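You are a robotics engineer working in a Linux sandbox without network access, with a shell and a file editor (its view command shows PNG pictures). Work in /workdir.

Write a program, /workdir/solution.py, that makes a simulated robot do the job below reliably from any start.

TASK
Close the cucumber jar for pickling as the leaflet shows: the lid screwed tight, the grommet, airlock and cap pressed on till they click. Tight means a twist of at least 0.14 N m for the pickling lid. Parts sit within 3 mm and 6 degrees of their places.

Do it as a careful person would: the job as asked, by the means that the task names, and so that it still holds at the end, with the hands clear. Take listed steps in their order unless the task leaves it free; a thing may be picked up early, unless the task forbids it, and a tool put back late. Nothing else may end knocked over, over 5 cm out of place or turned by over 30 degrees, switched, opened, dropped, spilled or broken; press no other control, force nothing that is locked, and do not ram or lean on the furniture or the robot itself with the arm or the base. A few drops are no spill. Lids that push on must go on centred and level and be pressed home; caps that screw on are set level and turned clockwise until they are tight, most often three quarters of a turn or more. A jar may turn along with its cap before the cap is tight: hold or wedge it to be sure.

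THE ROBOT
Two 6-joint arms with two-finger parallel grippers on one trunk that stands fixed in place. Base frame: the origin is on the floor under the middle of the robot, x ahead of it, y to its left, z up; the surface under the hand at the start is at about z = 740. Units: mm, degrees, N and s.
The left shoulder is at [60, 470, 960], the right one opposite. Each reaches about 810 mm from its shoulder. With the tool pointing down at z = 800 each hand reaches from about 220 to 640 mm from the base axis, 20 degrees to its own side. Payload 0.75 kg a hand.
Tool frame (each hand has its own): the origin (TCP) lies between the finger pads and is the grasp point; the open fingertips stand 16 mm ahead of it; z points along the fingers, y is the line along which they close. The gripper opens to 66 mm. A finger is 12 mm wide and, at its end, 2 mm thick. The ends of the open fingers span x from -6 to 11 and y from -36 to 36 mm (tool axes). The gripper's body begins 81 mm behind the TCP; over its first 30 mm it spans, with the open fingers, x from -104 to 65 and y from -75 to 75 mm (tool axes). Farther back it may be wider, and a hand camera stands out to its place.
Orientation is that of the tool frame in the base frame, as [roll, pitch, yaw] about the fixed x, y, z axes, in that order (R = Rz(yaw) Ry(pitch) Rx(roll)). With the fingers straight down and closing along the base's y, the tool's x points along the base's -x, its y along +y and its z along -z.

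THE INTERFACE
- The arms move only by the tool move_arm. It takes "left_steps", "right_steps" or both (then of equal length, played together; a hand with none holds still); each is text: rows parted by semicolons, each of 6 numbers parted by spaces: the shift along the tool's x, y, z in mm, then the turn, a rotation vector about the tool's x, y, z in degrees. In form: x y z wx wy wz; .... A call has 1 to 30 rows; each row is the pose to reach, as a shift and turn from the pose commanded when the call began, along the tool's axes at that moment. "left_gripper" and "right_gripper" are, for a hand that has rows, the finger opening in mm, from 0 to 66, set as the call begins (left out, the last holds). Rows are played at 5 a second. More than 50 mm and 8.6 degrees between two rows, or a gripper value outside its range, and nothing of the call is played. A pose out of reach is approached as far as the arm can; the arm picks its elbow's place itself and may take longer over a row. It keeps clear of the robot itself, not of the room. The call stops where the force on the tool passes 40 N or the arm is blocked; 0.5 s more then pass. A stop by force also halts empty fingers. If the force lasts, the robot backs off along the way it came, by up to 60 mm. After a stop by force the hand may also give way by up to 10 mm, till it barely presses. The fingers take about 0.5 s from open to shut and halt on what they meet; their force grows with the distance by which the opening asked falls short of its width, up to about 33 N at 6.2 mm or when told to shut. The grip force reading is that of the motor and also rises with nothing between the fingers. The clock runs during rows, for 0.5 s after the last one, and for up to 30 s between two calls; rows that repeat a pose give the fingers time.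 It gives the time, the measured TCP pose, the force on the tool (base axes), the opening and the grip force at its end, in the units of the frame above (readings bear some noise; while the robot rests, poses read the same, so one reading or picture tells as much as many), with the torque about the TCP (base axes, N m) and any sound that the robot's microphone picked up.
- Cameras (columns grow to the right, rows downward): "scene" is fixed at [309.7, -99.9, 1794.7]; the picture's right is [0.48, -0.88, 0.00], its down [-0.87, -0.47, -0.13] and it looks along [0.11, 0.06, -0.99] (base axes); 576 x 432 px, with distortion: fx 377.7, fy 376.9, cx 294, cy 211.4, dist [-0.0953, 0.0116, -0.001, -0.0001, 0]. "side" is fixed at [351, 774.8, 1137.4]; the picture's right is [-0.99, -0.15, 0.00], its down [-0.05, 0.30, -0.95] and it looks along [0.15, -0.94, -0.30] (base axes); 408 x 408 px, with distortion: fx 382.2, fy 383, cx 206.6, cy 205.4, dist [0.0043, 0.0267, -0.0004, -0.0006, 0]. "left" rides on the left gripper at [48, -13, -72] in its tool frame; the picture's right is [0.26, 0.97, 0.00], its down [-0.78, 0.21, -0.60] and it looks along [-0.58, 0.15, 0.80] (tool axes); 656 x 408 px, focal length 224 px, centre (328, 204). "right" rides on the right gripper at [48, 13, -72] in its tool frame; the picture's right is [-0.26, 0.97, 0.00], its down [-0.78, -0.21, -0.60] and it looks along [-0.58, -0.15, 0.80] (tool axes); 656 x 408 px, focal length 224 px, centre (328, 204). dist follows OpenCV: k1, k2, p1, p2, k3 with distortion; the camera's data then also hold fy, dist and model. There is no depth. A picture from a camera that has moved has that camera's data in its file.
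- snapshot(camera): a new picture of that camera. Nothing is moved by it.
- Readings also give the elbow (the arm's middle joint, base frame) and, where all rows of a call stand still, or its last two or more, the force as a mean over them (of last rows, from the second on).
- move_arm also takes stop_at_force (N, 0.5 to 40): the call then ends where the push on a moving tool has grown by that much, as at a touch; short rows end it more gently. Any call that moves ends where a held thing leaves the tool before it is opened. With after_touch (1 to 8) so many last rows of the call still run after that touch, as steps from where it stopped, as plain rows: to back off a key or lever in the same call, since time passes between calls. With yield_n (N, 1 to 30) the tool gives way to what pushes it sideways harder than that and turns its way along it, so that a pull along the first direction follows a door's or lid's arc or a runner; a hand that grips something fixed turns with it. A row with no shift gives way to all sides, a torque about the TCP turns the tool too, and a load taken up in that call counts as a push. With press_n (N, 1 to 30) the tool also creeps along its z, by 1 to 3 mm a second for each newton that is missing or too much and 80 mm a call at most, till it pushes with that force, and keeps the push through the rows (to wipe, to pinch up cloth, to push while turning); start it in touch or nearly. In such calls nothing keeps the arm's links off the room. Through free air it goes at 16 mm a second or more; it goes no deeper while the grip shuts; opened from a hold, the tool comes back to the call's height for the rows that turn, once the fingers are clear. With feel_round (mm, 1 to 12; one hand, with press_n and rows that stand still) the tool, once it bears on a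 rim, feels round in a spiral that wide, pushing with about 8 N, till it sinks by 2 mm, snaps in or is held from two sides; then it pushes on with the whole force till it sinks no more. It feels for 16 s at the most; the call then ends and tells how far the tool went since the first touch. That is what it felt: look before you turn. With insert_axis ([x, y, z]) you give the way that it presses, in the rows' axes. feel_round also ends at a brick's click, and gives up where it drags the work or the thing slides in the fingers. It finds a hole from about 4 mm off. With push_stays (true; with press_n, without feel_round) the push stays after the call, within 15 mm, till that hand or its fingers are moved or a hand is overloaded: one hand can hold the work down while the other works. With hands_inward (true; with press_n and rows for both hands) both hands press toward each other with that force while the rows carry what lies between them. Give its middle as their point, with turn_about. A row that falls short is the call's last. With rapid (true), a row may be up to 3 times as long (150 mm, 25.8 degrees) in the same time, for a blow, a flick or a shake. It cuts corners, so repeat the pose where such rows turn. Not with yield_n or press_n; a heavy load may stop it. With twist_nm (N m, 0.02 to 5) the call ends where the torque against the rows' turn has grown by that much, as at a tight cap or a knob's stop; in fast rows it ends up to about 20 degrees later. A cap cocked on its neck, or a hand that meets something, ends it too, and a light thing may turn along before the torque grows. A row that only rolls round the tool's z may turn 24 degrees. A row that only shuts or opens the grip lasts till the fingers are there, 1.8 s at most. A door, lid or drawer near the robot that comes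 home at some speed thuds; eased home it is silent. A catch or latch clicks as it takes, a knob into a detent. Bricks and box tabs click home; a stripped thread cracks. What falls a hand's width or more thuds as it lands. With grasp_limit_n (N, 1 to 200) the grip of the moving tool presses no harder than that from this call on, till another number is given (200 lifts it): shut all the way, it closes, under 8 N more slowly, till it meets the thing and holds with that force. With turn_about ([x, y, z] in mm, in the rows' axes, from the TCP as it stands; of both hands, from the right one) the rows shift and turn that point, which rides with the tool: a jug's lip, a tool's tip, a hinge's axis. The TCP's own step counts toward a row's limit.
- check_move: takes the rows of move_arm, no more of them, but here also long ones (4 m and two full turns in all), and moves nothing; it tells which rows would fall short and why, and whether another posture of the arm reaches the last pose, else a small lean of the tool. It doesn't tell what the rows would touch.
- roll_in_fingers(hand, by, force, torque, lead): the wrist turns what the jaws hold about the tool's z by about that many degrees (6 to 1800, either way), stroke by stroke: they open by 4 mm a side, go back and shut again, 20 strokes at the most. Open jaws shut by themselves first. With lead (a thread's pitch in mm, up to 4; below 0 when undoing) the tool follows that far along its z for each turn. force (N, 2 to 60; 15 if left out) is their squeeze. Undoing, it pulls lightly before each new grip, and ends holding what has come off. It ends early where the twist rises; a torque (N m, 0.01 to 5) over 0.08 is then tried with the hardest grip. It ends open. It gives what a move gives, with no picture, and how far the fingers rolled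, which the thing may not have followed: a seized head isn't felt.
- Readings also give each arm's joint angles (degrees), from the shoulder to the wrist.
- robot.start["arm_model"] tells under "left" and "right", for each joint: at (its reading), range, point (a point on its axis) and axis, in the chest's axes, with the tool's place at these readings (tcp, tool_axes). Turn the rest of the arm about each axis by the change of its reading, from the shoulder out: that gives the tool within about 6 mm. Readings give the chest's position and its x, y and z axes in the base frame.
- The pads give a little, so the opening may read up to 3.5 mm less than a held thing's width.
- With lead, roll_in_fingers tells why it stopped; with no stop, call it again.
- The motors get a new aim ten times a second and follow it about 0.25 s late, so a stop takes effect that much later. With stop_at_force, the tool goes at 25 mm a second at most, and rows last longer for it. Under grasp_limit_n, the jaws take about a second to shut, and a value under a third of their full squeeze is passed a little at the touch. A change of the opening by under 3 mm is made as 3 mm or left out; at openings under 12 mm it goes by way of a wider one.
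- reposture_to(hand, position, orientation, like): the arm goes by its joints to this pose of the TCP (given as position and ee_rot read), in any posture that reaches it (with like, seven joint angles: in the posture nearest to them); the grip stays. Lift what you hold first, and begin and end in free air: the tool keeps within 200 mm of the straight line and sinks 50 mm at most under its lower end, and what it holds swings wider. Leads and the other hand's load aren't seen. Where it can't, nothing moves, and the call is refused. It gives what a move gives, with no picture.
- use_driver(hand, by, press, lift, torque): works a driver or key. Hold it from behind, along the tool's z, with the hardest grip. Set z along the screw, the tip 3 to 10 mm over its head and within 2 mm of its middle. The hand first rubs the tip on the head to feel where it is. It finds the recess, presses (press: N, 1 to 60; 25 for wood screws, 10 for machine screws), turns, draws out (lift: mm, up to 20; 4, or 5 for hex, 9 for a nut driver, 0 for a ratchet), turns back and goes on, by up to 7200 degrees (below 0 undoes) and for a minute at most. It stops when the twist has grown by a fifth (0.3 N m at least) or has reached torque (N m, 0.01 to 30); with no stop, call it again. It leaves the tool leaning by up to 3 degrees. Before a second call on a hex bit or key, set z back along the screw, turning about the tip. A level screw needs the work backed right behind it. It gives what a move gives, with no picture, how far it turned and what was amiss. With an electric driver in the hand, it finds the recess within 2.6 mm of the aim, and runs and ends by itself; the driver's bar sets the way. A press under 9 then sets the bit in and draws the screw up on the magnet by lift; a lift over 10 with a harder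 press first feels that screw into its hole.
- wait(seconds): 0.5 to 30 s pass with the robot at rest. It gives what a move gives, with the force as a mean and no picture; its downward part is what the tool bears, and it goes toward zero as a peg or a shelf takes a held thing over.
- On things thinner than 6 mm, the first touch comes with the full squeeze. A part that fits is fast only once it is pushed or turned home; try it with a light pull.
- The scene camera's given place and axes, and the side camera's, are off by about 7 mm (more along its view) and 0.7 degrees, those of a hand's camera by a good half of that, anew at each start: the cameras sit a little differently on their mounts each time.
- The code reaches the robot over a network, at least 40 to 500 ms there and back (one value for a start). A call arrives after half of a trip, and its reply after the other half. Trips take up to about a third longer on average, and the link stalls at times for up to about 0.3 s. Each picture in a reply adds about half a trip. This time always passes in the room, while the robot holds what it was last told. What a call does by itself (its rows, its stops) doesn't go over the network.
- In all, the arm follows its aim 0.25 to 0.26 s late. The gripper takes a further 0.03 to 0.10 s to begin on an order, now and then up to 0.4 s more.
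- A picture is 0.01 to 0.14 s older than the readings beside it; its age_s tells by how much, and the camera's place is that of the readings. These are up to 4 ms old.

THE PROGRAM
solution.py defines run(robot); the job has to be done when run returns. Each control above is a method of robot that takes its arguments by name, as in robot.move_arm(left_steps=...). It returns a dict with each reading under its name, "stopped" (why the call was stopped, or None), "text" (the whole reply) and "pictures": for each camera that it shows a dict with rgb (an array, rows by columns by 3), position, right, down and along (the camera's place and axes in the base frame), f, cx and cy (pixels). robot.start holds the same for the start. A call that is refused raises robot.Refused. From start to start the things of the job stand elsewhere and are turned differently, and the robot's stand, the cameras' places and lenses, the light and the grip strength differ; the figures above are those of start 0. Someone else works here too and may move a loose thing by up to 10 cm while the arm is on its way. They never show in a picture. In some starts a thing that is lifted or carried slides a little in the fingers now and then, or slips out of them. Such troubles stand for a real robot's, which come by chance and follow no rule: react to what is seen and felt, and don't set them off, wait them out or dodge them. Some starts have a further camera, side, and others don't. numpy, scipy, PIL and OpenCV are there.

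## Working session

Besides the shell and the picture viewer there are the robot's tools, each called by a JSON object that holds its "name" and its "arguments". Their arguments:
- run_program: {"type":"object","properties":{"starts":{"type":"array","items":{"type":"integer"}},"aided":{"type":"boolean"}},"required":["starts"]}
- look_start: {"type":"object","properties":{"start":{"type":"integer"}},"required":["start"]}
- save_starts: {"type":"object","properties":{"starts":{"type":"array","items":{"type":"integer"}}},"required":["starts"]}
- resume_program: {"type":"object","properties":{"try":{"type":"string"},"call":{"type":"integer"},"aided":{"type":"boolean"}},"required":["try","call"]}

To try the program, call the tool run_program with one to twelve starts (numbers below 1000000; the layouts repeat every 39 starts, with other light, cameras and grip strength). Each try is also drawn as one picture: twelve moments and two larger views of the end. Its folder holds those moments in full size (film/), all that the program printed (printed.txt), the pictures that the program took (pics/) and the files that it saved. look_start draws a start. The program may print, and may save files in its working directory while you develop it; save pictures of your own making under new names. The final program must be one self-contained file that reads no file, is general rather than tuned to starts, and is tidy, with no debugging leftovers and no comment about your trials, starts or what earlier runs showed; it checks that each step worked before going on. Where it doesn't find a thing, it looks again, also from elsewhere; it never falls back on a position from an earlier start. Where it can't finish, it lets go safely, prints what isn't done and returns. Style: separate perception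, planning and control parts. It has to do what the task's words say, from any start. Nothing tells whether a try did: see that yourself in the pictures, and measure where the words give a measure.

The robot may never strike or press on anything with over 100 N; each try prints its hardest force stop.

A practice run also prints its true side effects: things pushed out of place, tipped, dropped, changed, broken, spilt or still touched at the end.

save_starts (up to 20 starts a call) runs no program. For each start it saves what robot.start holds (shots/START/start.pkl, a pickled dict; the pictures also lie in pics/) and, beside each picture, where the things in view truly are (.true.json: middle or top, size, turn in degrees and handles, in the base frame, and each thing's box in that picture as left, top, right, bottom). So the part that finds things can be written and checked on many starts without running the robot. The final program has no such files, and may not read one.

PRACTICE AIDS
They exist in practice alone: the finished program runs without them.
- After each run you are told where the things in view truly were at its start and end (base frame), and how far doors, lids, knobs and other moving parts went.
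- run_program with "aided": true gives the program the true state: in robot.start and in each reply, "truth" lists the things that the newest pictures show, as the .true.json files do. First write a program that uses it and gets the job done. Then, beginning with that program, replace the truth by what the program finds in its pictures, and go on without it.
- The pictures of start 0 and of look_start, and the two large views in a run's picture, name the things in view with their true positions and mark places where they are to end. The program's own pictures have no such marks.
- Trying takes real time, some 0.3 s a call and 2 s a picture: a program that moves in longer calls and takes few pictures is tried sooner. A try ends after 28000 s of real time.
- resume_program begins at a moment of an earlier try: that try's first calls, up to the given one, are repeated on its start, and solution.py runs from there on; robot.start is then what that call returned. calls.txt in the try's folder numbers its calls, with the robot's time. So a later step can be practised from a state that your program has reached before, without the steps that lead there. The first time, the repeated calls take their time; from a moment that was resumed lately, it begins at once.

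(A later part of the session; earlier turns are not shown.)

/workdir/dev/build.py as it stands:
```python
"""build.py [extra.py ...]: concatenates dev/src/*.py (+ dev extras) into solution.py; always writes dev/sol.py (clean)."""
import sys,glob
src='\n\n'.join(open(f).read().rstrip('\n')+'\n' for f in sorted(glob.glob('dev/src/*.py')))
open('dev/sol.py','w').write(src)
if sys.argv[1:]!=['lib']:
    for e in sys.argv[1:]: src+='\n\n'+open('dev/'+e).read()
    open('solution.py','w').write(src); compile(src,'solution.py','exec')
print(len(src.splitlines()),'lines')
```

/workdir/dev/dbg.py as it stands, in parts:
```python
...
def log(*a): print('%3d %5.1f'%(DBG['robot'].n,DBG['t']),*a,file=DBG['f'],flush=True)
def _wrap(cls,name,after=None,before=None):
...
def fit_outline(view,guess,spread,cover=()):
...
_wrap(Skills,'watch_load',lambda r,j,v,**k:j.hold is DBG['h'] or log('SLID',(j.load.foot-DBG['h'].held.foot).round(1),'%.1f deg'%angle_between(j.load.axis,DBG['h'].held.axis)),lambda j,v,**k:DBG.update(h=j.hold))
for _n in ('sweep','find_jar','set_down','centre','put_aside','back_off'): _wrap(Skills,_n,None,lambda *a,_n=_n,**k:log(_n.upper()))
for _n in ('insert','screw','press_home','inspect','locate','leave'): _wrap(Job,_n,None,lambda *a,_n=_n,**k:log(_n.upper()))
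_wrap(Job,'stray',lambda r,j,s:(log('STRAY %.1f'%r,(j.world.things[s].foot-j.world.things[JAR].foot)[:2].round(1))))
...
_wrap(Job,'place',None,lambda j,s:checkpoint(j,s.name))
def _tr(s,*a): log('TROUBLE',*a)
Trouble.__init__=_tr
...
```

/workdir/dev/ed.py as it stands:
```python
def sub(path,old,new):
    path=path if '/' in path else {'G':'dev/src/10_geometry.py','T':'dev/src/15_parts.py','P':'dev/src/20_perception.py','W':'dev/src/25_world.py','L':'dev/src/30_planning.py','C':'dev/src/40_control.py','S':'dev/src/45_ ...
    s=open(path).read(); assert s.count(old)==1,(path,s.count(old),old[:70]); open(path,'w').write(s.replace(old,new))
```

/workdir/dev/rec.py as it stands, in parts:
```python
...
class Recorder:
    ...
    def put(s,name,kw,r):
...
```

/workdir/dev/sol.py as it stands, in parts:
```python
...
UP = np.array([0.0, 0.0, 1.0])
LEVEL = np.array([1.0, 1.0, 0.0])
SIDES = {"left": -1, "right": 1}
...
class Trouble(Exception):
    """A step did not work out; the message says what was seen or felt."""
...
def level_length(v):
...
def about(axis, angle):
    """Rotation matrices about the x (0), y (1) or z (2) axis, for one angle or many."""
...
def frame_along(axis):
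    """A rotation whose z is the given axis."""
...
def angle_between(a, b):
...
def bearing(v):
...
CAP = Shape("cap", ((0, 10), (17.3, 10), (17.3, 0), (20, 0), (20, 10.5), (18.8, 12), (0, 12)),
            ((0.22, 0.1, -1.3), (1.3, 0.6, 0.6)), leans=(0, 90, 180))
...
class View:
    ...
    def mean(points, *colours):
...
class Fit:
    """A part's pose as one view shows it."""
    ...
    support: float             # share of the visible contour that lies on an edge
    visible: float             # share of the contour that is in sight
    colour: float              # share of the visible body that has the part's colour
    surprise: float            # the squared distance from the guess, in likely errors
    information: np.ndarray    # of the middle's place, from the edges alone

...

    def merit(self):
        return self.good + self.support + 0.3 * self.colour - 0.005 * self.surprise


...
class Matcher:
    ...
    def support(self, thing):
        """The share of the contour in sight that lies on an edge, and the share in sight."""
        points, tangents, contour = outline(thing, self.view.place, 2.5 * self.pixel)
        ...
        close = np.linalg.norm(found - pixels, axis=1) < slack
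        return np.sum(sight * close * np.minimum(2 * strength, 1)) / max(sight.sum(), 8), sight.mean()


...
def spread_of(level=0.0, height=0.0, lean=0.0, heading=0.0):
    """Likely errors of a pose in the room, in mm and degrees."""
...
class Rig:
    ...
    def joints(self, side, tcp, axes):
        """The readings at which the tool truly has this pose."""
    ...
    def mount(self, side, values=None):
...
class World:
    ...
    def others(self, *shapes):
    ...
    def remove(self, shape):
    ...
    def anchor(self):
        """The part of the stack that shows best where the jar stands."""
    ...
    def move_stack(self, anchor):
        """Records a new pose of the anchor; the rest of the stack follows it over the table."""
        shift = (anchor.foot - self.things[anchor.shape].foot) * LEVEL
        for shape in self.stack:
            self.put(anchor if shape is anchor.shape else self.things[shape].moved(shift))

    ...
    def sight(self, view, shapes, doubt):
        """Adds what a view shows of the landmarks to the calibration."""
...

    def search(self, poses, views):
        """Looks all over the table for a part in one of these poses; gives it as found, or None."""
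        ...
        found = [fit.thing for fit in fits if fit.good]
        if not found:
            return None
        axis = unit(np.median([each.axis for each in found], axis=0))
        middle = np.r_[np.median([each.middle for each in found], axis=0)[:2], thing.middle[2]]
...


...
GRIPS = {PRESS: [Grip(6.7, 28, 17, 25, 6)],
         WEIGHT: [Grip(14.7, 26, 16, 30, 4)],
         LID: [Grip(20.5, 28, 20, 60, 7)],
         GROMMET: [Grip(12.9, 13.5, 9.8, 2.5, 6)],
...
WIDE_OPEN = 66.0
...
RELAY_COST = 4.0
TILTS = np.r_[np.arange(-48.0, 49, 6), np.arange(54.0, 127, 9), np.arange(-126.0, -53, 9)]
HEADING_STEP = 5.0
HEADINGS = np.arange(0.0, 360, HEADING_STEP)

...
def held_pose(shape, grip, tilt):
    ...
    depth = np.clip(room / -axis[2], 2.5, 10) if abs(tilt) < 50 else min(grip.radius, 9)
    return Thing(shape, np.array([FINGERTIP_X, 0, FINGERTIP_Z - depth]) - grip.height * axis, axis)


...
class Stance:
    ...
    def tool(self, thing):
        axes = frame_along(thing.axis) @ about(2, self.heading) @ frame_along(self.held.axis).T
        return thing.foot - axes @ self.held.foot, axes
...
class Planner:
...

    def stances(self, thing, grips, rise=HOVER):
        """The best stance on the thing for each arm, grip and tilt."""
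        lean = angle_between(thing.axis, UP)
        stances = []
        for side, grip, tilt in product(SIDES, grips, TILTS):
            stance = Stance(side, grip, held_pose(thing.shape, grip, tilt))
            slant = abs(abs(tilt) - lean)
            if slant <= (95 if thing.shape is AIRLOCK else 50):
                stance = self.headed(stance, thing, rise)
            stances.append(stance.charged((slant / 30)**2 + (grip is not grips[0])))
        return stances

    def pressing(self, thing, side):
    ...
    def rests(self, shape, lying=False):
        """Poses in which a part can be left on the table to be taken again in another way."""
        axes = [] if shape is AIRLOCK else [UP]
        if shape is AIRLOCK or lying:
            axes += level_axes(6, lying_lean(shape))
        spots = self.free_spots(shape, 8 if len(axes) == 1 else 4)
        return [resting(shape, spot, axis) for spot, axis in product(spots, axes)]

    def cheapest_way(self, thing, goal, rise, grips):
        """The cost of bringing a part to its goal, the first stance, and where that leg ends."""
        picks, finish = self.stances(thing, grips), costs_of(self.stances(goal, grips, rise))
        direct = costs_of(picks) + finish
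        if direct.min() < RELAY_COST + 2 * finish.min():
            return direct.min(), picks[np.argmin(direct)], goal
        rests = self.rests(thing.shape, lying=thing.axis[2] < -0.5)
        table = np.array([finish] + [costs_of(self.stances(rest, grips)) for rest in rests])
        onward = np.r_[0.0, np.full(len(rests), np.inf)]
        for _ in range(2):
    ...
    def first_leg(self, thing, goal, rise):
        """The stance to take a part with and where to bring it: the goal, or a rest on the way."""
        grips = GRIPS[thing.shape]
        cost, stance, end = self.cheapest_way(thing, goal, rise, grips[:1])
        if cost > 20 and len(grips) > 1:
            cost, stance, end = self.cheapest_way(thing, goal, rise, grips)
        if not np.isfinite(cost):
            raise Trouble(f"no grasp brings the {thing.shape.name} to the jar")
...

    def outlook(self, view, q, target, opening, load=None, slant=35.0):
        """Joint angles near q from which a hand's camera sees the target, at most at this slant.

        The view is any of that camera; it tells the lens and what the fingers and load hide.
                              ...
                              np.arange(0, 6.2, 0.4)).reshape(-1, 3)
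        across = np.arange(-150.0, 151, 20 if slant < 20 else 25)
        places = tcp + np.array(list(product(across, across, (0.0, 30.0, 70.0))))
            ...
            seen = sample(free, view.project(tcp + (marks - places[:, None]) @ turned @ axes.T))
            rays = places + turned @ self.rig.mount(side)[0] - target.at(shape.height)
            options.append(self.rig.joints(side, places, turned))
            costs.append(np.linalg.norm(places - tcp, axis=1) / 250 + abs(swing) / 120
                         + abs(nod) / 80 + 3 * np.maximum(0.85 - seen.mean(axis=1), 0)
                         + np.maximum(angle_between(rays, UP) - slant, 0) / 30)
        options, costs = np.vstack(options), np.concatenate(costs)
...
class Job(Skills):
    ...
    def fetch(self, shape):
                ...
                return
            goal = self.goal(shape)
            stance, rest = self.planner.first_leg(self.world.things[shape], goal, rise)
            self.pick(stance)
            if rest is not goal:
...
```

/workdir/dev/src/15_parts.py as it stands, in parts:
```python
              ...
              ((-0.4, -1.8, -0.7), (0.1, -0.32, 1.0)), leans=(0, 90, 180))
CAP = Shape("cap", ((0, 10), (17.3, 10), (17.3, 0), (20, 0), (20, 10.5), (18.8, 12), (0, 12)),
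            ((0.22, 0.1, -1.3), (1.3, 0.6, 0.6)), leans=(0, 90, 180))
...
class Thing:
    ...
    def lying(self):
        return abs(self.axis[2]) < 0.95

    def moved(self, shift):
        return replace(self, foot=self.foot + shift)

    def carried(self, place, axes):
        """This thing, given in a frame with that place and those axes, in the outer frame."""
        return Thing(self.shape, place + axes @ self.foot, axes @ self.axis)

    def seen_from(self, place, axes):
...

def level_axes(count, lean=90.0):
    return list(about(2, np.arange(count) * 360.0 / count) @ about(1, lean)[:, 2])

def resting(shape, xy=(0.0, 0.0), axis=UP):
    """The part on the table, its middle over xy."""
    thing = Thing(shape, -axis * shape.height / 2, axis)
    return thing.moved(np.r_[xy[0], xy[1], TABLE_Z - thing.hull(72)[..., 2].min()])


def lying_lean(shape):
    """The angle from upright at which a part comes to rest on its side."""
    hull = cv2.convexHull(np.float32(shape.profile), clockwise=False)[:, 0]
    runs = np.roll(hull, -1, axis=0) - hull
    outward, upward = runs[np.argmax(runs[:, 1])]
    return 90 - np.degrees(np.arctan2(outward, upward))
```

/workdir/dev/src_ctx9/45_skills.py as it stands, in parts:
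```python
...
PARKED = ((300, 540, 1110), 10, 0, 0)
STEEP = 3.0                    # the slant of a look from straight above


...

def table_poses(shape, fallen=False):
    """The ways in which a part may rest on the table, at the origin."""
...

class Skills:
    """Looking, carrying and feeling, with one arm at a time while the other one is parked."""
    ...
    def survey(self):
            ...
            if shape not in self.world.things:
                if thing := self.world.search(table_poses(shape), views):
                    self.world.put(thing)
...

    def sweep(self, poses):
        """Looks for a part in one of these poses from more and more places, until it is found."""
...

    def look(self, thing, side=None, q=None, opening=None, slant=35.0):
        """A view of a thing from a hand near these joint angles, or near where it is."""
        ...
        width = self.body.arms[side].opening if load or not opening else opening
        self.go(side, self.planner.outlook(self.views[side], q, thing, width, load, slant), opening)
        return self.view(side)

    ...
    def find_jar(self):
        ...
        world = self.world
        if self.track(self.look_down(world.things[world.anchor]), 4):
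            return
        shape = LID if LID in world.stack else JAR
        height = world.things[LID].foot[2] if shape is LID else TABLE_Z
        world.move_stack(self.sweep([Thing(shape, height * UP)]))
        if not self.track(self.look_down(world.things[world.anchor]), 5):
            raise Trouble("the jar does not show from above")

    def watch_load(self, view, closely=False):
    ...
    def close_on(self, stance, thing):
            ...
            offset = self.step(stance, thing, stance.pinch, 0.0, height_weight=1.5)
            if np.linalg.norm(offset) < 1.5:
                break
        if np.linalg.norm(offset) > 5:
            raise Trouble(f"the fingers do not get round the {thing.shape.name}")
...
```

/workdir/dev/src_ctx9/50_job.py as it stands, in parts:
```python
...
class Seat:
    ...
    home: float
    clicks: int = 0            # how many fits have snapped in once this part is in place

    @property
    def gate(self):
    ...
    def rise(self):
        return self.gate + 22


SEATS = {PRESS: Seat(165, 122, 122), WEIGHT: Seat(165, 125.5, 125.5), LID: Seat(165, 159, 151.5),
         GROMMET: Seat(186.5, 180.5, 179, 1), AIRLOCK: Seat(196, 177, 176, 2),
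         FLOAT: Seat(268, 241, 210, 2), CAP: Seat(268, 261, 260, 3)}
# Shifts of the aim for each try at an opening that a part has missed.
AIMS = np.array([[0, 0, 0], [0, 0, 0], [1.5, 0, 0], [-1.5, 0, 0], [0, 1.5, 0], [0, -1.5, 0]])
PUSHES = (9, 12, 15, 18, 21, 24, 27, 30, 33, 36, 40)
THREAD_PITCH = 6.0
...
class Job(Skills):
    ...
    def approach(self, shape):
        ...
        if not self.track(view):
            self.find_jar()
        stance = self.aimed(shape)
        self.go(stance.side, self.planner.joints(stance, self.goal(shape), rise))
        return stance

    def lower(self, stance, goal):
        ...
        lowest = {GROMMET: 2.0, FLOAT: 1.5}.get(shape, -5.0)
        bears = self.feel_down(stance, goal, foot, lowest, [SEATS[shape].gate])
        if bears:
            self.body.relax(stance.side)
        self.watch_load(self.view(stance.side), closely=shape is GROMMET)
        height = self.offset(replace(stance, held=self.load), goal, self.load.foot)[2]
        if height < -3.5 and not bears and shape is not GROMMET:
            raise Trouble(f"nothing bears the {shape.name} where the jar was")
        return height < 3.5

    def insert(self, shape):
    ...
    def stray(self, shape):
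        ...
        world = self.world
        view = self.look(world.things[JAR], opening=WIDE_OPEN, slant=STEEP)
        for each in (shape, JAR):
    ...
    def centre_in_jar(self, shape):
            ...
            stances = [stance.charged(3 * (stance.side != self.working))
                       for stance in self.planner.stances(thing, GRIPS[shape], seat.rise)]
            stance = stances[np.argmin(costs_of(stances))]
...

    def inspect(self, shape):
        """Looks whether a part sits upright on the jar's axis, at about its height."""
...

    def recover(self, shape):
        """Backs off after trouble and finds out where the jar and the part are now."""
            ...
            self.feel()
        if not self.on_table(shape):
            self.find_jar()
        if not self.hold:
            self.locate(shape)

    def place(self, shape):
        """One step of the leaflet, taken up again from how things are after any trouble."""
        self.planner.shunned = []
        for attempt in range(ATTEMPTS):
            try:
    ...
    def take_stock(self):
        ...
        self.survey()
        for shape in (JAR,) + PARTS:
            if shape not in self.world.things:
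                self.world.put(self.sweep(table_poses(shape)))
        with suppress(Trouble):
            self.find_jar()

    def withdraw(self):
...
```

```bash
cd /workdir && cat > /tmp/e.py <<'E'
import sys; sys.path.insert(0,'dev')
from ed import sub
sub('T','(17.3, 10), (17.3, 0)','(17.7, 10), (17.7, 0)')
s=open('dev/src/15_parts.py').read()
i=s.index('def level_axes')
s=s[:i]+'''def resting(shape, xy=(0.0, 0.0), axis=UP):
    """The part on the table, its middle over xy."""
    thing = Thing(shape, -axis * shape.height / 2, axis)
    return thing.moved(np.r_[xy[0], xy[1], TABLE_Z - thing.hull(72)[..., 2].min()])


def table_poses(shape, leans, xy=(0.0, 0.0), count=24):
    """The part on the table at each of these leans, in so many headings."""
    return [resting(shape, xy, about(2, heading) @ about(1, lean)[:, 2]) for lean in leans
            for heading in np.arange(count if lean % 180 else 1) * 360 / count]
'''
open('dev/src/15_parts.py','w').write(s)
sub('T','''        return abs(self.axis[2]) < 0.95
''','''        return abs(self.axis[2]) < 0.95

    @property
    def frame(self):
        """Axes round its own one that change little when it is turned a little on the table."""
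        if self.lying:
            return about(2, bearing(self.axis)) @ about(1, angle_between(self.axis, UP))
        return frame_along(self.axis)
''')
# perception
sub('P','''    visible: float             # share of the contour that is in sight
''','''    visible: float             # share of the contour that is in sight
    length: int                # how many points of the contour are in sight
''')
sub('P','''    def merit(self):
''','''    def evidence(self):
        """Grows with the edges that this pose explains, for telling unlike poses apart."""
        return (self.support - 0.42) * self.length

    def merit(self):
''')
sub('P','''        """The share of the contour in sight that lies on an edge, and the share in sight."""''',
'''        """The share of the contour in sight that lies on an edge, and how much is in sight."""''')
sub('P','''        return np.sum(sight * close * np.minimum(2 * strength, 1)) / max(sight.sum(), 8), sight.mean()''',
'''        borne_out = np.sum(sight * close * np.minimum(2 * strength, 1))
        return borne_out / max(sight.sum(), 8), sight.mean(), sight.sum()''')
# world
sub('W','''        if not found:
            return None
        axis =''','''        if not found:
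            return self.identify(thing, views) if len(poses) > 1 else None
        axis =''')
sub('W','''    def search(self, poses, views):''','''    def identify(self, thing, views):
        """Of all the ways that a part may rest at this place, the one that fits best, or None."""
        options = []
        for pose in table_poses(thing.shape, thing.shape.leans, thing.middle):
            fits = [self.fit(view, pose, spread_of(4, 1.2, 0, 6 * pose.lying)) for view in views]
            options.append([fit for fit in fits if fit])
        fits = max(options, key=lambda fits: sum(map(Fit.evidence, fits)))
        fit = max(fits, key=Fit.evidence, default=None)
        return fit.thing if fit and fit.good else None

    def search(self, poses, views):''')
# planning
sub('L','''TILTS = np.r_[np.arange(-48.0, 49, 6), np.arange(54.0, 127, 9), np.arange(-126.0, -53, 9)]
''','''TILTS = np.r_[np.arange(0.0, 49, 6), np.arange(54.0, 127, 9), np.arange(132.0, 181, 6)]
TILTS = np.r_[-TILTS[-2:0:-1], TILTS]
''')
sub('L','''    return Thing(shape, np.array([FINGERTIP_X, 0, FINGERTIP_Z - depth]) - grip.height * axis, axis)
''','''    height = grip.height
    if abs(tilt) > 130:
        depth, height = 4.0, min(height, shape.height - 7.5)
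    return Thing(shape, np.array([FINGERTIP_X, 0, FINGERTIP_Z - depth]) - height * axis, axis)
''')
sub('L','''        axes = frame_along(thing.axis) @ about(2, self.heading)''','''        axes = thing.frame @ about(2, self.heading)''')
sub('L','''    def stances(self, thing, grips, rise=HOVER):
        """The best stance on the thing for each arm, grip and tilt."""
        lean = angle_between(thing.axis, UP)
        stances = []
        for side, grip, tilt in product(SIDES, grips, TILTS):
            stance = Stance(side, grip, held_pose(thing.shape, grip, tilt))
            slant = abs(abs(tilt) - lean)
            if slant <= (95 if thing.shape is AIRLOCK else 50):
                stance = self.headed(stance, thing, rise)
            stances.append(stance.charged((slant / 30)**2 + (grip is not grips[0])))
        return stances
''','''    def stances(self, thing, rise=HOVER, unusual=False):
        """The best stance on the thing for each arm, tilt and grip, with or without unusual ones."""
        lean, grips = angle_between(thing.axis, UP), GRIPS[thing.shape]
        stances = []
        for side, grip, tilt in product(SIDES, grips if unusual else grips[:1], TILTS):
            stance = Stance(side, grip, held_pose(thing.shape, grip, tilt))
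            slant = abs(abs(tilt) - lean)
            if slant <= (95 if unusual or thing.shape is AIRLOCK else 50):
                stance = self.headed(stance, thing, rise)
            stances.append(stance.charged((slant / 30)**2 + (grip is not grips[0])))
        return stances
''')
sub('L','''        axes = [] if shape is AIRLOCK else [UP]
        if shape is AIRLOCK or lying:
            axes += level_axes(6, lying_lean(shape))
        spots = self.free_spots(shape, 8 if len(axes) == 1 else 4)
        return [resting(shape, spot, axis) for spot, axis in product(spots, axes)]

    def cheapest_way(self, thing, goal, rise, grips):
        """The cost of bringing a part to its goal, the first stance, and where that leg ends."""
        picks, finish = self.stances(thing, grips), costs_of(self.stances(goal, grips, rise))
        direct = costs_of(picks) + finish
        if direct.min() < RELAY_COST + 2 * finish.min():
            return direct.min(), picks[np.argmin(direct)], goal
        rests = self.rests(thing.shape, lying=thing.axis[2] < -0.5)
        table = np.array([finish] + [costs_of(self.stances(rest, grips)) for rest in rests])
''','''        leans = {shape.leans[0]} | {90} & set(shape.leans if lying else ())
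        spots = self.free_spots(shape, 4 if 90 in leans else 8)
        return [rest for spot in spots for rest in table_poses(shape, sorted(leans), spot, 6)]

    def cheapest_way(self, thing, goal, rise, unusual):
        """The cost of bringing a part to its goal, the first stance, and where that leg ends."""
        picks = self.stances(thing, HOVER, unusual)
        finish = costs_of(self.stances(goal, rise, unusual))
        direct = costs_of(picks) + finish
        if direct.min() < RELAY_COST + 2 * finish.min():
            return direct.min(), picks[np.argmin(direct)], goal
        rests = self.rests(thing.shape, lying=thing.axis[2] < 0.5)
        table = np.array([finish] + [costs_of(self.stances(rest, HOVER, unusual)) for rest in rests])
''')
sub('L','''        grips = GRIPS[thing.shape]
        cost, stance, end = self.cheapest_way(thing, goal, rise, grips[:1])
        if cost > 20 and len(grips) > 1:
            cost, stance, end = self.cheapest_way(thing, goal, rise, grips)
''','''        cost, stance, end = self.cheapest_way(thing, goal, rise, unusual=False)
        if cost > 25:
            cost, stance, end = self.cheapest_way(thing, goal, rise, unusual=True)
''')
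sub('L','''load=None, slant=35.0):
        """Joint angles near q from which a hand's camera sees the target, at most at this slant.
''','''load=None, slants=HIGH):
        """Joint angles near q from which a hand's camera sees the target within these slants.
''')
sub('L','''20 if slant < 20 else 25)''','''20 if slants == STEEP else 25)''')
sub('L','''            rays = places + turned @ self.rig.mount(side)[0] - target.at(shape.height)
''','''            rays = places + turned @ self.rig.mount(side)[0] - target.at(shape.height)
            slant = angle_between(rays, UP)
''')
sub('L','''np.maximum(angle_between(rays, UP) - slant, 0) / 30)''','''np.abs(slant - np.clip(slant, *slants)) / 30)''')
sub('L','''HEADING_STEP = 5.0
''','''STEEP, HIGH, OBLIQUE = (0, 3), (0, 35), (40, 55)      # looks, by their angle from the vertical
HEADING_STEP = 5.0
''')
# skills
s=open('dev/src/45_skills.py').read()
i=s.index('def table_poses'); j=s.index('class Skills')
s=s[:i]+s[j:]
s=s.replace('STEEP = 3.0                    # the slant of a look from straight above\n','')
i=s.index('    def sweep('); j=s.index('    def look(')
s=s[:i]+'''    def sweep(self, poses, views):
        """Yields where a part in one of these poses seems to be, from more and more places."""
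        if views and (thing := self.world.search(poses, views)):
            yield thing
        sides = [side for side in SIDES if not self.load_of(side)]
        for side, pose in product(sorted(sides, key=lambda side: side != self.working), SURVEY):
            options = np.array([posture(side, *pose, lift) for lift in (0.0, 40.0, 80.0)])
            options = options[np.isfinite(awkwardness(options))]
            options = options[self.planner.clearance(side, options, WIDE_OPEN) > 25]
            if len(options):
                self.go(side, options[0], WIDE_OPEN)
                views = views + [self.view(side)]
                if len(views) > 1 and (thing := self.world.search(poses, views)):
                    yield thing
        self.park()
        if thing := self.world.search(poses, [self.view("scene")] + views):
            yield thing

'''+s[j:]
open('dev/src/45_skills.py','w').write(s)
sub('S','self.world.search(table_poses(shape), views)','self.world.search(table_poses(shape, shape.leans[:1]), views)')
sub('S','opening=None, slant=35.0):','opening=None, slants=HIGH):')
sub('S','''        self.go(side, self.planner.outlook(self.views[side], q, thing, width, load, slant), opening)
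''','''        q = self.planner.outlook(self.views[side], q, thing, width, load, slants)
        self.go(side, q, opening)
''')
sub('S','''        if self.track(self.look_down(world.things[world.anchor]), 4):
            return
        shape = LID if LID in world.stack else JAR
        height = world.things[LID].foot[2] if shape is LID else TABLE_Z
        world.move_stack(self.sweep([Thing(shape, height * UP)]))
        if not self.track(self.look_down(world.things[world.anchor]), 5):
            raise Trouble("the jar does not show from above")
''','''        if JAR in world.things and self.track(self.look_down(world.things[world.anchor]), 4):
            return
        shape = LID if LID in world.stack else JAR
        height = world.things[LID].foot[2] if shape is LID else TABLE_Z
        for thing in self.sweep([Thing(shape, height * UP)], []):
            world.move_stack(thing)
            if self.track(self.look_down(world.things[world.anchor]), 5):
                return
        raise Trouble("the jar is nowhere to be seen")

    def find(self, shape):
        """Finds a part on the table however it lies, looking first where it last was."""
        world = self.world
        views = [self.look_down(world.things[shape])] if shape in world.things else []
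        for thing in self.sweep(table_poses(shape, shape.leans), views):
            world.put(thing)
            close = [self.look_down(thing), self.look(thing, slants=OBLIQUE)]
            if thing := world.identify(thing, close):
                world.put(thing)
                return
        world.remove(shape)
        raise Trouble(f"the {shape.name} is nowhere to be seen")
''')
sub('W','''        shift = (anchor.foot - self.things[anchor.shape].foot) * LEVEL
''','''        shift = (anchor.foot - self.things.get(anchor.shape, anchor).foot) * LEVEL
''')
sub('S','''            if np.linalg.norm(offset) < 1.5:
                break
''','''            if np.linalg.norm(offset) < 1.5 or self.arm.force[2] > 10:
                break
''')
# job
sub('J','''    clicks: int = 0            # how many fits have snapped in once this part is in place
''','''    clicks: int = 0            # how many fits have snapped in once this part is in place
    cocked: float = 5.0        # the greatest lean at which it can still be fastened
''')
sub('J','''GROMMET: Seat(186.5, 180.5, 179, 1), AIRLOCK''','''GROMMET: Seat(186.5, 180.5, 179, 1, 38), AIRLOCK''')
sub('J','''        bears = self.feel_down(stance, goal, foot, lowest, [SEATS[shape].gate])
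        if bears:
            self.body.relax(stance.side)
        self.watch_load(self.view(stance.side), closely=shape is GROMMET)
        height = self.offset(replace(stance, held=self.load), goal, self.load.foot)[2]
        if height < -3.5 and not bears and shape is not GROMMET:
''','''        bears = self.feel_down(stance, goal, foot, lowest, [SEATS[shape].gate])
        if bears:
            self.body.relax(stance.side)
        if shape is GROMMET:
            return True        # once it is let go, it finds the hole by itself
        self.watch_load(self.view(stance.side))
        height = self.offset(replace(stance, held=self.load), goal, self.load.foot)[2]
        if height < -3.5 and not bears:
''')
sub('J','opening=WIDE_OPEN, slant=STEEP)','opening=WIDE_OPEN, slants=STEEP)')
sub('J','self.planner.stances(thing, GRIPS[shape], seat.rise)','self.planner.stances(thing, seat.rise)')
s=open('dev/src/50_job.py').read()
i=s.index('    def inspect('); j=s.index('    def recover(')
s=s[:i]+'''    def inspect(self, shape, fastened):
        """Looks whether a part sits on the jar's axis, at about its height and upright enough."""
        world, seat = self.world, SEATS[shape]
        view = self.look(world.things[shape], opening=50, slants=STEEP if shape is FLOAT else HIGH)
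        if shape is not LID:
            self.track(view, 2)
        guess = Thing(shape, world.things[LID].foot * LEVEL + world.things[shape].foot[2] * UP)
        fit = world.fit(view, guess, spread_of({LID: 3.0, FLOAT: 2.0}.get(shape, 0.7), 2, 2))
        if shape is GROMMET and not (fastened or fit and fit.support > 0.8):
            fit = world.fit(view, guess.moved(2 * UP), spread_of(2, 2, 14))
        if not (fit and fit.good):
            raise Trouble(f"the {shape.name} does not show in its place")
        if not seat.holds(fit.thing, fastened or shape is FLOAT):
            raise Trouble(f"the {shape.name} sits askew")
        if shape is LID:
            world.move_stack(Thing(LID, fit.thing.foot))
        else:
            world.put(guess)

    def fasten(self, shape):
        """Does what the leaflet asks once a part is in its place, and checks the outcome."""
        if shape in (PRESS, WEIGHT):
            self.centre_in_jar(shape)
            return
        self.inspect(shape, fastened=False)
        if shape is LID:
            self.screw()
        elif self.body.clicks < SEATS[shape].clicks:
            self.press_home(AIRLOCK if shape is FLOAT else shape)
        else:
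            return
        self.inspect(shape, fastened=True)

    def find_on_jar(self, shape):
        """Looks for a part in and on the jar; tells whether it is there."""
        world, seat = self.world, SEATS[shape]
        guesses = [Thing(shape, self.goal(shape).foot * LEVEL + (TABLE_Z + height) * UP)
                   for height in (seat.home, seat.rest, seat.entry)]
        world.put(guesses[-1])
        view = self.look_down(guesses[0])
        world.remove(shape)
        self.track(view)
        spreads = [spread_of(1.5, 2, 1.5), spread_of(6, 2, 7), spread_of(2, 2, seat.cocked / 2.5)]
        fits = [fit_outline(view, guess, spread) for guess, spread in product(guesses, spreads)]
        fit = max(fits, key=Fit.merit)
        if fit.good:
            world.put(fit.thing)
            if seat.holds(fit.thing, fastened=False):
                world.stack.append(shape)
        return fit.good

'''+s[j:]
open('dev/src/50_job.py','w').write(s)
sub('J','''        return self.gate + 22
''','''        return self.gate + 22

    def holds(self, thing, fastened):
        """Whether a part's height and lean are right, before or after it is fastened."""
        lean = angle_between(thing.axis, UP)
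        highest = self.home + 5 if fastened else self.rest + 4 + lean / 10
        return (self.home - 4 < thing.foot[2] - TABLE_Z < highest
                and lean < (5 if fastened else self.cocked))
''')
sub('J','''        if not self.on_table(shape):
            self.find_jar()
        if not self.hold:
            self.locate(shape)
''','''        if not self.on_table(shape):
            self.find_jar()
        if self.hold:
            return
        if shape in self.world.stack:
            self.world.stack.remove(shape)
        if self.on_table(shape) or not self.find_on_jar(shape):
            self.find(shape)
''')
sub('J','''        for shape in (JAR,) + PARTS:
            if shape not in self.world.things:
                self.world.put(self.sweep(table_poses(shape)))
        with suppress(Trouble):
            self.find_jar()
''','''        self.find_jar()
        for shape in PARTS:
            if shape not in self.world.things:
                self.find(shape)
''')
s=open('dev/dbg.py').read().replace("'inspect','locate','leave'","'inspect','find_on_jar','leave'").replace("('sweep','find_jar',","('sweep','find','find_jar',")
s=s.replace("def _tr(s,*a)","_wrap(World,'identify',lambda r,w,t,v:log('IDENT',t.shape.name,len(v),r and ('lean %.0f head %.0f'%(angle_between(r.axis,UP),bearing(r.axis)),r.middle.round(1))))\ndef _tr(s,*a)")
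open('dev/dbg.py','w').write(s)
E
python3 /tmp/e.py && python3 dev/build.py rec.py dbg.py && cat dev/t_plan.py && sed -n 1,200p dev/mock.py
```

```text
2295 lines
from t_survey import *
SEAT={PRESS:121,WEIGHT:124,LID:151,GROMMET:178,AIRLOCK:177,FLOAT:240,CAP:260}
RISE={PRESS:65,WEIGHT:60,LID:35,GROMMET:35,AIRLOCK:45,FLOAT:50,CAP:35}
def world(s):
    T=truth0(s); w=World()
    for sh in (JAR,BLOCK)+PARTS:
        t=T.get(NAME[sh.name])
        if t: w.put(resting(sh,t['centre'],about(2,t['yaw']+90)[:,0] if sh is AIRLOCK else UP))
    t=T.get('pickling leaflet')
    if t: a=about(2,t['yaw']+90)[:,0]; w.leaflet=Leaflet(np.r_[t['centre'][:2],740]-98*a,a,214)
    return w
def tilt(st): return round(float(np.degrees(np.arctan2(-st.held.axis[0],-st.held.axis[2]))))
if __name__=='__main__':
  print({s.name:round(float(lying_lean(s))) for s in PARTS})
  for s in (map(int,sys.argv[1:]) if sys.argv[1:] else range(39)):
    w=world(s); P=Planner(w); out=[]; t0=time.time()
    for sh in PARTS:
        goal=Thing(sh,w.things[JAR].at(SEAT[sh])); o=sh.name[:2]+':'
        try:
          while sh in w.things:
            st,to=P.first_leg(w.things[sh],goal,RISE[sh]); rise=RISE[sh] if to is goal else HOVER; e=P.headed(st,to,rise); o+='%s%d%s'%(st.side[0],tilt(st),'' if st.cost<8 else '[%.0f]'%st.cost)
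            q0=P.joints(st,w.things[sh],HOVER); w.remove(sh); P.route(st.side,q0,P.joints(e,to,rise),st.grip.opening,st.held); w.put(to)
            if to is goal: o+='(%.1f)'%e.cost; break
        except Trouble as e: o+='!'+str(e)[:12]
        w.put(goal); w.stack.append(sh); out.append(o.ljust(17))
    print(s,'%.0fs'%(time.time()-t0),*out)
"""Offline smoke test: crude kinematic robot, perception replaced by truth. python3 dev/mock.py 0 1 2 [-v]"""
import sys,os,pickle,traceback,time,io
sys.path.insert(0,'dev'); from load import *
G={'__name__':'solution'}; exec(compile(open('solution.py').read(),'solution.py','exec'),G); globals().update({k:v for k,v in G.items() if not k.startswith('__')})
NM={'cucumber jar':JAR,'pickle press':PRESS,'pickling weight':WEIGHT,'pickling lid':LID,'grommet':GROMMET,'airlock':AIRLOCK,'airlock float':FLOAT,'airlock cap':CAP,'airlock block':BLOCK}
SEATZ={PRESS:862,WEIGHT:865.5,LID:899,GROMMET:920,AIRLOCK:918,FLOAT:950,CAP:1001}
class Mock:
    class Refused(Exception): pass
    def __init__(s,n):
        s.start=pickle.load(open(f'shots/{n}/start.pkl','rb')); T=truth0(n); s.t=0; s.calls=0; s.pics=0; s.things={}; s.rnd=np.random.default_rng(n)
        for k,sh in NM.items():
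            if k in T:
                t=T[k]; ax=about(2,t['yaw']+90)[:,0] if t.get('tilt',0)>45 else UP
                s.things[sh]=resting(sh,t['centre'],ax)
        L=T.get('pickling leaflet'); aw=about(2,L['yaw']+90)[:,0] if L else None
        s.leaflet=Leaflet(np.r_[L['centre'][:2],740]-aw*75,aw,210.) if L else None
        s.q={};s.P={};s.R={};s.g={};s.held={};s.F={};s.tq={};s.turn=0;s.clicked=set();s.hit=set()
        for side in SIDES:
            q=np.delete(s.start[side+'_joint angles'],2); s.q[side]=q; s.P[side],s.R[side]=arm_chain(side,q+gravity_lead(q))[2:]; s.g[side]=66.; s.held[side]=None; s.F[side]=np.zeros(3); s.tq[side]=np.zeros(3)
    def on(s,t): return np.linalg.norm(t.foot[:2]-s.things[JAR].foot[:2])<20 and t.shape is not JAR
    def move_arm(s,**k):
        s.calls+=1; stop=None; text=''; n=0
        for side in SIDES:
            if side+'_steps' not in k: continue
            rows=np.array([r.split() for r in k[side+'_steps'].split(';')],float); n=len(rows); assert n<=30 and np.isfinite(rows).all(),'rows'
            d=np.vstack([np.zeros(6),rows]); Rs=turn(d[:,3:]); rel=rotvec_of(np.swapaxes(Rs[:-1],1,2)@Rs[1:])
            if np.linalg.norm(np.diff(d[:,:3],axis=0),axis=1).max()>50 or np.linalg.norm(rel,axis=1).max()>8.6: raise s.Refused('row too long %s %s'%(np.linalg.norm(np.diff(d[:,:3],axis=0),axis=1).max(),np.linalg.norm(rel,axis=1).max()))
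            tcp,ax=arm_chain(side,s.q[side])[2:]
            if side+'_gripper' in k:
                g=k[side+'_gripper']; assert 0<=g<=66; h=s.held[side]
                if h and g>s.g[side]+1:
                    t=s.things[h.shape]; s.held[side]=None
                    if s.on(t): s.things[h.shape]=Thing(h.shape,np.r_[(t if h.shape in (PRESS,WEIGHT,FLOAT) else s.things[JAR]).foot[:2],s.seat(h.shape)])
                    else: s.things[h.shape]=resting(h.shape,t.middle,UP if t.axis[2]>.9 else t.axis)
                if not s.held[side]:
                    was=s.g[side]; s.g[side]=g
                    for sh,t in s.things.items():
                        if sh in GRIPS and g<2*GRIPS[sh][0].radius-3<was and np.linalg.norm(t.at(GRIPS[sh][0].height)-tcp-ax@[2.5,0,12])<(9.5 if sh is not AIRLOCK else 22) and not (s.held[side] and sh is PRESS):
                            s.held[side]=t.seen_from(tcp,ax); s.g[side]=2*GRIPS[sh][0].radius-1
            P0,R0=s.P[side],s.R[side]
            for row in rows:
                s.P[side],s.R[side]=P0+R0@row[:3],R0@turn(row[3:]); c=arm_joints(side,s.P[side],s.R[side]); assert np.isfinite(c).all(),'out of reach'
                c=c-gravity_lead(s.q[side]*.3+c*.7)+s.rnd.normal(size=6)*[.05,.05,.1,.12,.12,.1]; q0=s.q[side]; q=np.clip(q0,c-JOINT_FRICTION,c+JOINT_FRICTION)
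                tcp,ax=arm_chain(side,q)[2:]; h=s.held[side]; depth=0; top=None
                if h:
                    t=h.carried(tcp,ax); depth=s.seat(h.shape)-t.foot[2] if s.on(t) else 740-t.hull()[...,2].min(); top=h.shape
                elif s.g[side]<30:
                    tip=tcp+ax@[3,0,18]; st=[t for t in s.things.values() if s.on(t) and np.linalg.norm(tip[:2]-t.foot[:2])<35 and s.g[side]<2*GRIPS[t.shape][0].radius-3]
                    if st: t=max(st,key=lambda t:t.at(t.shape.height)[2]); depth=t.at(t.shape.height)[2]-tip[2]; top=t.shape
                s.F[side]=np.zeros(3); s.tq[side]=np.zeros(3)
                if depth>0:
                    s.F[side]=UP*min(depth*(2 if depth<8 else 1),38); q=arm_joints(side,tcp+depth*UP,ax) if depth<4 else (q0 if top is not LID else arm_joints(side,tcp+depth*UP,ax))
                    if top in (GROMMET,AIRLOCK,CAP) and s.F[side][2]>16 and top not in s.clicked and (top is AIRLOCK or not h): s.clicked.add(top); text='sound: click'
                s.q[side]=q
                if h:
                    s.things[h.shape]=t=h.carried(*arm_chain(side,q)[2:])
                    if h.shape is LID and s.on(t) and t.foot[2]<902:
                        s.turn=min(s.turn-rotvec_of(arm_chain(side,q)[3]@arm_chain(side,q0)[3].T)[2],440)
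                        if s.turn==440:
                            s.tq[side]=UP*.32
                            if 'twist_nm' in k: stop='torque'; s.P[side],s.R[side]=arm_chain(side,q+gravity_lead(q))[2:]; break
                pl=s.planner
                others=[t for t in s.things.values() if not (h and t.shape is h.shape)]
                gap=pl.clearance(side,q[None],s.g[side],None,(),others)[0]
                if gap<-4.5: s.hit.add((s.calls,round(gap)))
        s.t+=.2*n+.8
        return s.reply(stop,text)
    def seat(s,sh): return SEATZ[sh]-(max(s.turn,0)/55 if sh is LID else 1.5*(sh in s.clicked))
    def reply(s,stop=None,text=''):
        r=dict(stopped=stop,text=text,time_s=s.t,pictures={})
        if text: r['heard']='snap'
        for side in SIDES:
            tcp,ax=arm_chain(side,s.q[side])[2:]
            r.update({side+'_position':tcp,side+'_ee_rot':Rotation.from_matrix(ax).as_euler('xyz',degrees=True),side+'_grip_width':s.g[side],side+'_grip_force':20.*bool(s.held[side]),side+'_ft_force':s.F[side],side+'_torque':s.tq[side]})
        return r
    def snapshot(s,camera):
        s.pics+=1; s.t+=.6; p=dict(s.start['pictures'][camera])
        if camera in SIDES:
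            tcp,ax=arm_chain(camera,s.q[camera])[2:]; pl,A=hand_camera(camera); A=ax@A; p.update(position=tcp+ax@pl,right=A[:,0],down=A[:,1],along=A[:,2])
        return dict(pictures={camera:p},truth=[])
M=[None]
def calibrate(w,views):
    for c in w.rig.values: w.rig.wood[c]=np.zeros(3,np.float32)
    for v in views: w.rig.aim(v)
    w.things.update(M[0].things); w.leaflet=M[0].leaflet; M[0].planner=Planner(w); return True
def fit(view,guess,spread,cover=()):
    t=M[0].things[guess.shape]; vis=np.mean(sample(view.free_of(cover),view.project(outline(t,view.place,5)[0])[None]))
    if vis<.4 and view.camera in SIDES: M[0].hit.add((M[0].calls,guess.shape.name,round(vis,2)))
    return Fit(t,.9*(np.linalg.norm(t.middle-guess.middle)<15),.9,.9,0.,np.eye(3))
def search(w,poses,views): return M[0].things.get(poses[0].shape)
G["stem_contrast"]=lambda *a:0; World.calibrate=calibrate; World.sight=lambda *a,**k:None; World.adjust=lambda *a,**k:None; World.search=search; G['fit_outline']=fit; G['find_leaflet']=lambda *a:M[0].leaflet
if '_fit' in G: G['checkpoint']=lambda *a:None
cv2.imwrite=lambda *a:None
if __name__=='__main__':
  a=[x for x in sys.argv[1:] if x!='-v']
  for n in (range(39) if a==['all'] else map(int,a)):
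    os.chdir('/workdir'); m=M[0]=Mock(n); m.planner=Planner(World()); os.makedirs('/tmp/mock/%d'%n,exist_ok=True); os.chdir('/tmp/mock/%d'%n); t0=time.time(); msg='ok'
    try: G['run'](m)
    except Exception as e: msg=repr(e)+' '+' < '.join('%s:%d'%(f.name,f.lineno) for f in traceback.extract_tb(e.__traceback__)[::-1][:7] if f.name!='g')
    print(n,msg,'sim %.0f calls %d pics %d cpu %.0f'%(m.t,m.calls,m.pics,time.time()-t0),'on',sum(m.on(t) for t in m.things.values()),'clicks',len(m.clicked),'turn %.0f'%m.turn,sorted(m.hit,key=lambda h:h[0])[:8],flush=True)
```

```bash
cd /workdir && cat > /tmp/e.py <<'E'
import sys; sys.path.insert(0,'dev')
from ed import sub
sub('J','''        self.find_jar()
        for shape in PARTS:
            if shape not in self.world.things:
                self.find(shape)
''','''        with suppress(Trouble):
            self.find_jar()
        if JAR not in self.world.things:
            raise Trouble("there is no jar in sight")
        for shape in PARTS:
            with suppress(Trouble):
                if shape not in self.world.things:
                    self.find(shape)
''')
sub('J','''                return
            goal = self.goal(shape)
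''','''                return
            if shape not in self.world.things:
                self.find(shape)
            goal = self.goal(shape)
''')
sub('dev/mock.py',".9,.9,0.,np.eye(3))",".9,100,.9,0.,np.eye(3))")
sub('dev/mock.py',"cv2.imwrite=lambda *a:None","cv2.imwrite=lambda *a:None; time.sleep=lambda t:None")
sub('dev/t_plan.py',"  print({s.name:round(float(lying_lean(s))) for s in PARTS})\n","")
E
python3 /tmp/e.py && python3 dev/build.py rec.py dbg.py && cat > dev/t_fall.py <<'E'
from t_plan import *
rnd=np.random.default_rng(int(sys.argv[1])); N=int(sys.argv[2])
for sh,lean in ((GROMMET,57),(GROMMET,90),(GROMMET,180),(FLOAT,90),(CAP,180),(PRESS,131),(AIRLOCK,90),(AIRLOCK,180)):
    outs=[]
    for k in range(N):
        s=int(rnd.integers(39)); w=world(s); P=Planner(w); t0=time.time()
        for e in PARTS[:PARTS.index(sh)]: w.put(Thing(e,w.things[JAR].at(SEAT[e]))); w.stack.append(e)
        a=w.things[sh].middle; w.remove(sh)
        while 1:
            xy=(a+(w.things[JAR].middle-a)*rnd.uniform(0,.5))[:2]+rnd.normal(size=2)*45
            t=resting(sh,xy,about(2,rnd.uniform(0,360))@about(1,lean)[:,2]); H=t.hull().reshape(1,-1,3)
            if min(distance_to(o,H).min() for o in w.others())>0 and distance_to_fixtures(H).min()>0 and (not w.leaflet or distance_to_leaflet(w.leaflet,H).min()>0): break
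        w.put(t); goal=Thing(sh,w.things[JAR].at(SEAT[sh])); o=''
        try:
          for leg in range(5):
            st,to=P.first_leg(w.things[sh],goal,RISE[sh]); rise=RISE[sh] if to is goal else HOVER; e=P.headed(st,to,rise); o+='%s%d%s'%(st.side[0],tilt(st),'' if st.cost<8 else '[%.0f]'%st.cost)
            q0=P.joints(st,w.things[sh],HOVER); w.remove(sh); P.route(st.side,q0,P.joints(e,to,rise),st.grip.opening,st.held); w.put(to)
            if to is goal: o+='(%.0f)'%e.cost; break
          else: o+='!loop'
        except Trouble as e: o+='!%s s%d %s jar%.0f'%(str(e)[:8],s,xy.round(),level_length(t.middle-w.things[JAR].middle))
        outs.append(o+' %.0fs'%(time.time()-t0))
    print(sh.name,lean,'fails',sum('!' in o for o in outs),'/',N,' | '.join(outs),flush=True)
E
(timeout 550 python3 dev/t_fall.py 1 12 > /tmp/fall.txt 2>&1 &) ; timeout 500 python3 dev/mock.py 0 5 29 35; cat /tmp/fall.txt
```

```text
2301 lines
press: in place
weight: in place
lid: in place
grommet: in place
airlock: in place
float: in place
cap: in place
0 ok sim 478 calls 259 pics 75 cpu 15 on 7 clicks 3 turn 440 [(231, 'airlock', np.float32(0.26))]
press: in place
weight: in place
lid: in place
grommet: in place
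airlock: in place
float: in place
cap: in place
5 ok sim 409 calls 229 pics 67 cpu 11 on 7 clicks 3 turn 440 [(194, 'lid', np.float32(0.26)), (202, 'airlock', np.float32(0.34))]
press: in place
weight: in place
lid: in place
grommet: in place
airlock: in place
float: in place
cap: in place
29 ok sim 455 calls 240 pics 72 cpu 39 on 7 clicks 3 turn 440 [(175, 'lid', np.float32(0.16)), (209, 'lid', np.float32(0.39)), (237, 'lid', np.float32(0.39))]
press: in place
weight: in place
lid: in place
grommet: in place
airlock: in place
float: in place
cap: in place
35 ok sim 444 calls 237 pics 72 cpu 16 on 7 clicks 3 turn 440 [(215, 'lid', np.float32(0.19))]
grommet 57 fails 0 / 12 r-48(2) 0s | r30(2) 0s | r-30(2) 0s | r24(2) 0s | r-48(3) 0s | l36(2) 0s | r24(2) 0s | r-81[13](14) 4s | r-48(2) 1s | r-48(2) 1s | r24(2) 0s | l-30(1) 0s
```

```bash
sleep 300; cat /tmp/fall.txt
```

```text
grommet 57 fails 0 / 12 r-48(2) 0s | r30(2) 0s | r-30(2) 0s | r24(2) 0s | r-48(3) 0s | l36(2) 0s | r24(2) 0s | r-81[13](14) 4s | r-48(2) 1s | r-48(2) 1s | r24(2) 0s | l-30(1) 0s
grommet 90 fails 0 / 12 l48(5) 4s | l42(3) 4s | r-48(3) 3s | r90l-48(2) 7s | r117l42(3) 7s | r-99[28]r-48(3) 13s | r132l-48(3) 7s | l-48[34]r24(2) 9s | l48(5) 3s | r108l42(3) 7s | r108r-48(2) 8s | r-90r-48(2) 7s
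grommet 180 fails 1 / 12 r138l-48(4) 13s | r138l42(3) 7s | r138l-90r-48(3) 16s | r138l-48(2) 6s | r138l-90r-48(3) 16s | r132l-48(2) 12s | r138[16]l-48(3) 12s | r138l42(3) 13s | r-138r42(3) 7s | !no grasp s14 [ 407. -146.] jar178 8s | r-138l42(4) 13s | r138l-90r-48(2) 17s
float 90 fails 1 / 12 r-108l48(3) 7s | r-81l48(2) 7s | r48(2) 3s | !no grasp s33 [424. -68.] jar75 10s | r90l48(2) 7s | r42(2) 0s | r99l42(2) 8s | r132[21]r90r48(2) 19s | r-48(2) 4s | r90l48(2) 8s | r42(2) 0s | r42(2) 4s
```

{"name": "run_program", "arguments": {"starts": [15,16,17,18,19,20,21,22,23,24,25,26], "aided": true}}

```text
start 15: the simulator could not run this start; take another

start 16: the simulator could not run this start; take another

start 17: the simulator could not run this start; take another

start 18: the program ran to its end; ended at 588 s after 322 calls; force stops 0; side effects: none; picture: runs/026_start18/film.png
truly, at the start (base frame, mm): cucumber jar middle [335.0, -132.0, 822.0], turned 168.0 degrees; pickle press middle [335.0, 269.0, 759.0], turned 107.0 degrees; pickling weight middle [292.0, 129.0, 757.0], turned 132.0 degrees; airlock float middle [298.0, -251.0, 761.0], turned -55.0 degrees; pickling lid middle [406.0, 112.0, 758.0], turned -84.0 degrees; grommet middle [300.0, 36.0, 748.0], turned -20.0 degrees; airlock middle [425.0, -392.0, 757.0], turned -123.0 degrees; airlock cap middle [418.0, -481.0, 746.0], turned -2.0 degrees; airlock block middle [400.0, -250.0, 754.0], turned -90.0 degrees; pickling leaflet middle [621.0, -46.0, 873.0], turned -91.0 degrees
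truly, at the end (base frame, mm): cucumber jar middle [335.0, -130.0, 822.0], turned 167.0 degrees; pickle press middle [335.0, -132.0, 881.0], turned 84.0 degrees; pickling weight middle [334.0, -132.0, 883.0], turned 114.0 degrees; airlock float middle [334.0, -131.0, 971.0], turned -30.0 degrees; pickling lid middle [335.0, -130.0, 909.0], turned 175.0 degrees; grommet middle [335.0, -130.0, 928.0], turned -12.0 degrees; airlock middle [335.0, -130.0, 962.0], turned -114.0 degrees; airlock cap middle [335.0, -130.0, 1007.0], turned 48.0 degrees
press: in place
weight: in place
lid: in place
grommet: the grommet is not between the fingers
grommet: in place
airlock: in place
float: in place
cap: in place

start 19: the simulator could not run this start; take another

start 20: the simulator could not run this start; take another

start 21: the program ran to its end; ended at 708 s after 404 calls; force stops 0; side effects: none; picture: runs/026_start21/film.png
truly, at the start (base frame, mm): cucumber jar middle [541.0, 197.0, 822.0], turned 72.0 degrees; pickle press middle [359.0, 27.0, 759.0], turned 177.0 degrees; pickling weight middle [486.0, 343.0, 757.0], turned -126.0 degrees; airlock float middle [640.0, 42.0, 761.0], turned 99.0 degrees; pickling lid middle [510.0, 40.0, 758.0], turned -34.0 degrees; grommet middle [397.0, -92.0, 748.0], turned -48.0 degrees; airlock middle [417.0, -260.0, 757.0], turned 145.0 degrees; airlock cap middle [313.0, -179.0, 746.0], turned 117.0 degrees; airlock block middle [500.0, -150.0, 754.0], turned -90.0 degrees
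truly, at the end (base frame, mm): cucumber jar middle [542.0, 197.0, 822.0], turned 72.0 degrees; pickle press middle [543.0, 198.0, 881.0], turned -153.0 degrees; pickling weight middle [543.0, 197.0, 883.0], turned -136.0 degrees; airlock float middle [329.0, -78.0, 761.0], turned -159.0 degrees; pickling lid middle [542.0, 197.0, 909.0], turned -130.0 degrees; grommet middle [423.0, 424.0, 757.0], turned -19.0 degrees; airlock middle [434.0, 457.0, 757.0], turned 161.0 degrees; airlock cap middle [313.0, -179.0, 746.0], turned 117.0 degrees
press: in place
weight: in place
lid: in place
grommet: in place
airlock: in place
float: the float does not show in its place
float: the jar does not show under the float
float: the jar does not show under the float
float: the jar does not show under the float
float: the jar does not show under the float
float: the jar does not show under the float
Stopped: the float is not in place after 6 attempts. Not done: float, cap.

start 22: the simulator could not run this start; take another

start 23: the simulator could not run this start; take another

start 24: the simulator could not run this start; take another

start 25: the program ran to its end; ended at 864 s after 476 calls; force stops 0; side effects: none; picture: runs/026_start25/film.png
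truly, at the start (base frame, mm): cucumber jar middle [512.0, 60.0, 822.0], turned 7.0 degrees; pickle press middle [384.0, 204.0, 759.0], turned -58.0 degrees; pickling weight middle [384.0, 22.0, 757.0], turned -177.0 degrees; airlock float middle [484.0, -139.0, 761.0], turned -131.0 degrees; pickling lid middle [551.0, 290.0, 758.0], turned -102.0 degrees; grommet middle [541.0, -46.0, 748.0], turned -152.0 degrees; airlock middle [597.0, -336.0, 757.0], turned -75.0 degrees; airlock cap middle [451.0, -312.0, 746.0], turned 31.0 degrees; airlock block middle [550.0, -200.0, 754.0], turned -90.0 degrees
truly, at the end (base frame, mm): cucumber jar middle [527.0, 66.0, 823.0], turned -14.0 degrees; pickle press middle [527.0, 67.0, 881.0], turned -74.0 degrees; pickling weight middle [528.0, 67.0, 883.0], turned 172.0 degrees; airlock float middle [527.0, 66.0, 971.0], turned -101.0 degrees; pickling lid middle [527.0, 66.0, 909.0], turned 127.0 degrees; grommet middle [527.0, 66.0, 928.0], turned -108.0 degrees; airlock middle [527.0, 66.0, 962.0], turned -129.0 degrees; airlock cap middle [451.0, -312.0, 746.0], turned 31.0 degrees
press: in place
weight: in place
lid: in place
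grommet: in place
airlock: in place
float: the float does not show in its place
float: the float is nowhere to be seen
float: the float is nowhere to be seen
float: the float is nowhere to be seen
float: the float is nowhere to be seen
float: the float is nowhere to be seen
Stopped: the float is not in place after 6 attempts. Not done: float, cap.

start 26: the simulator could not run this start; take another
```

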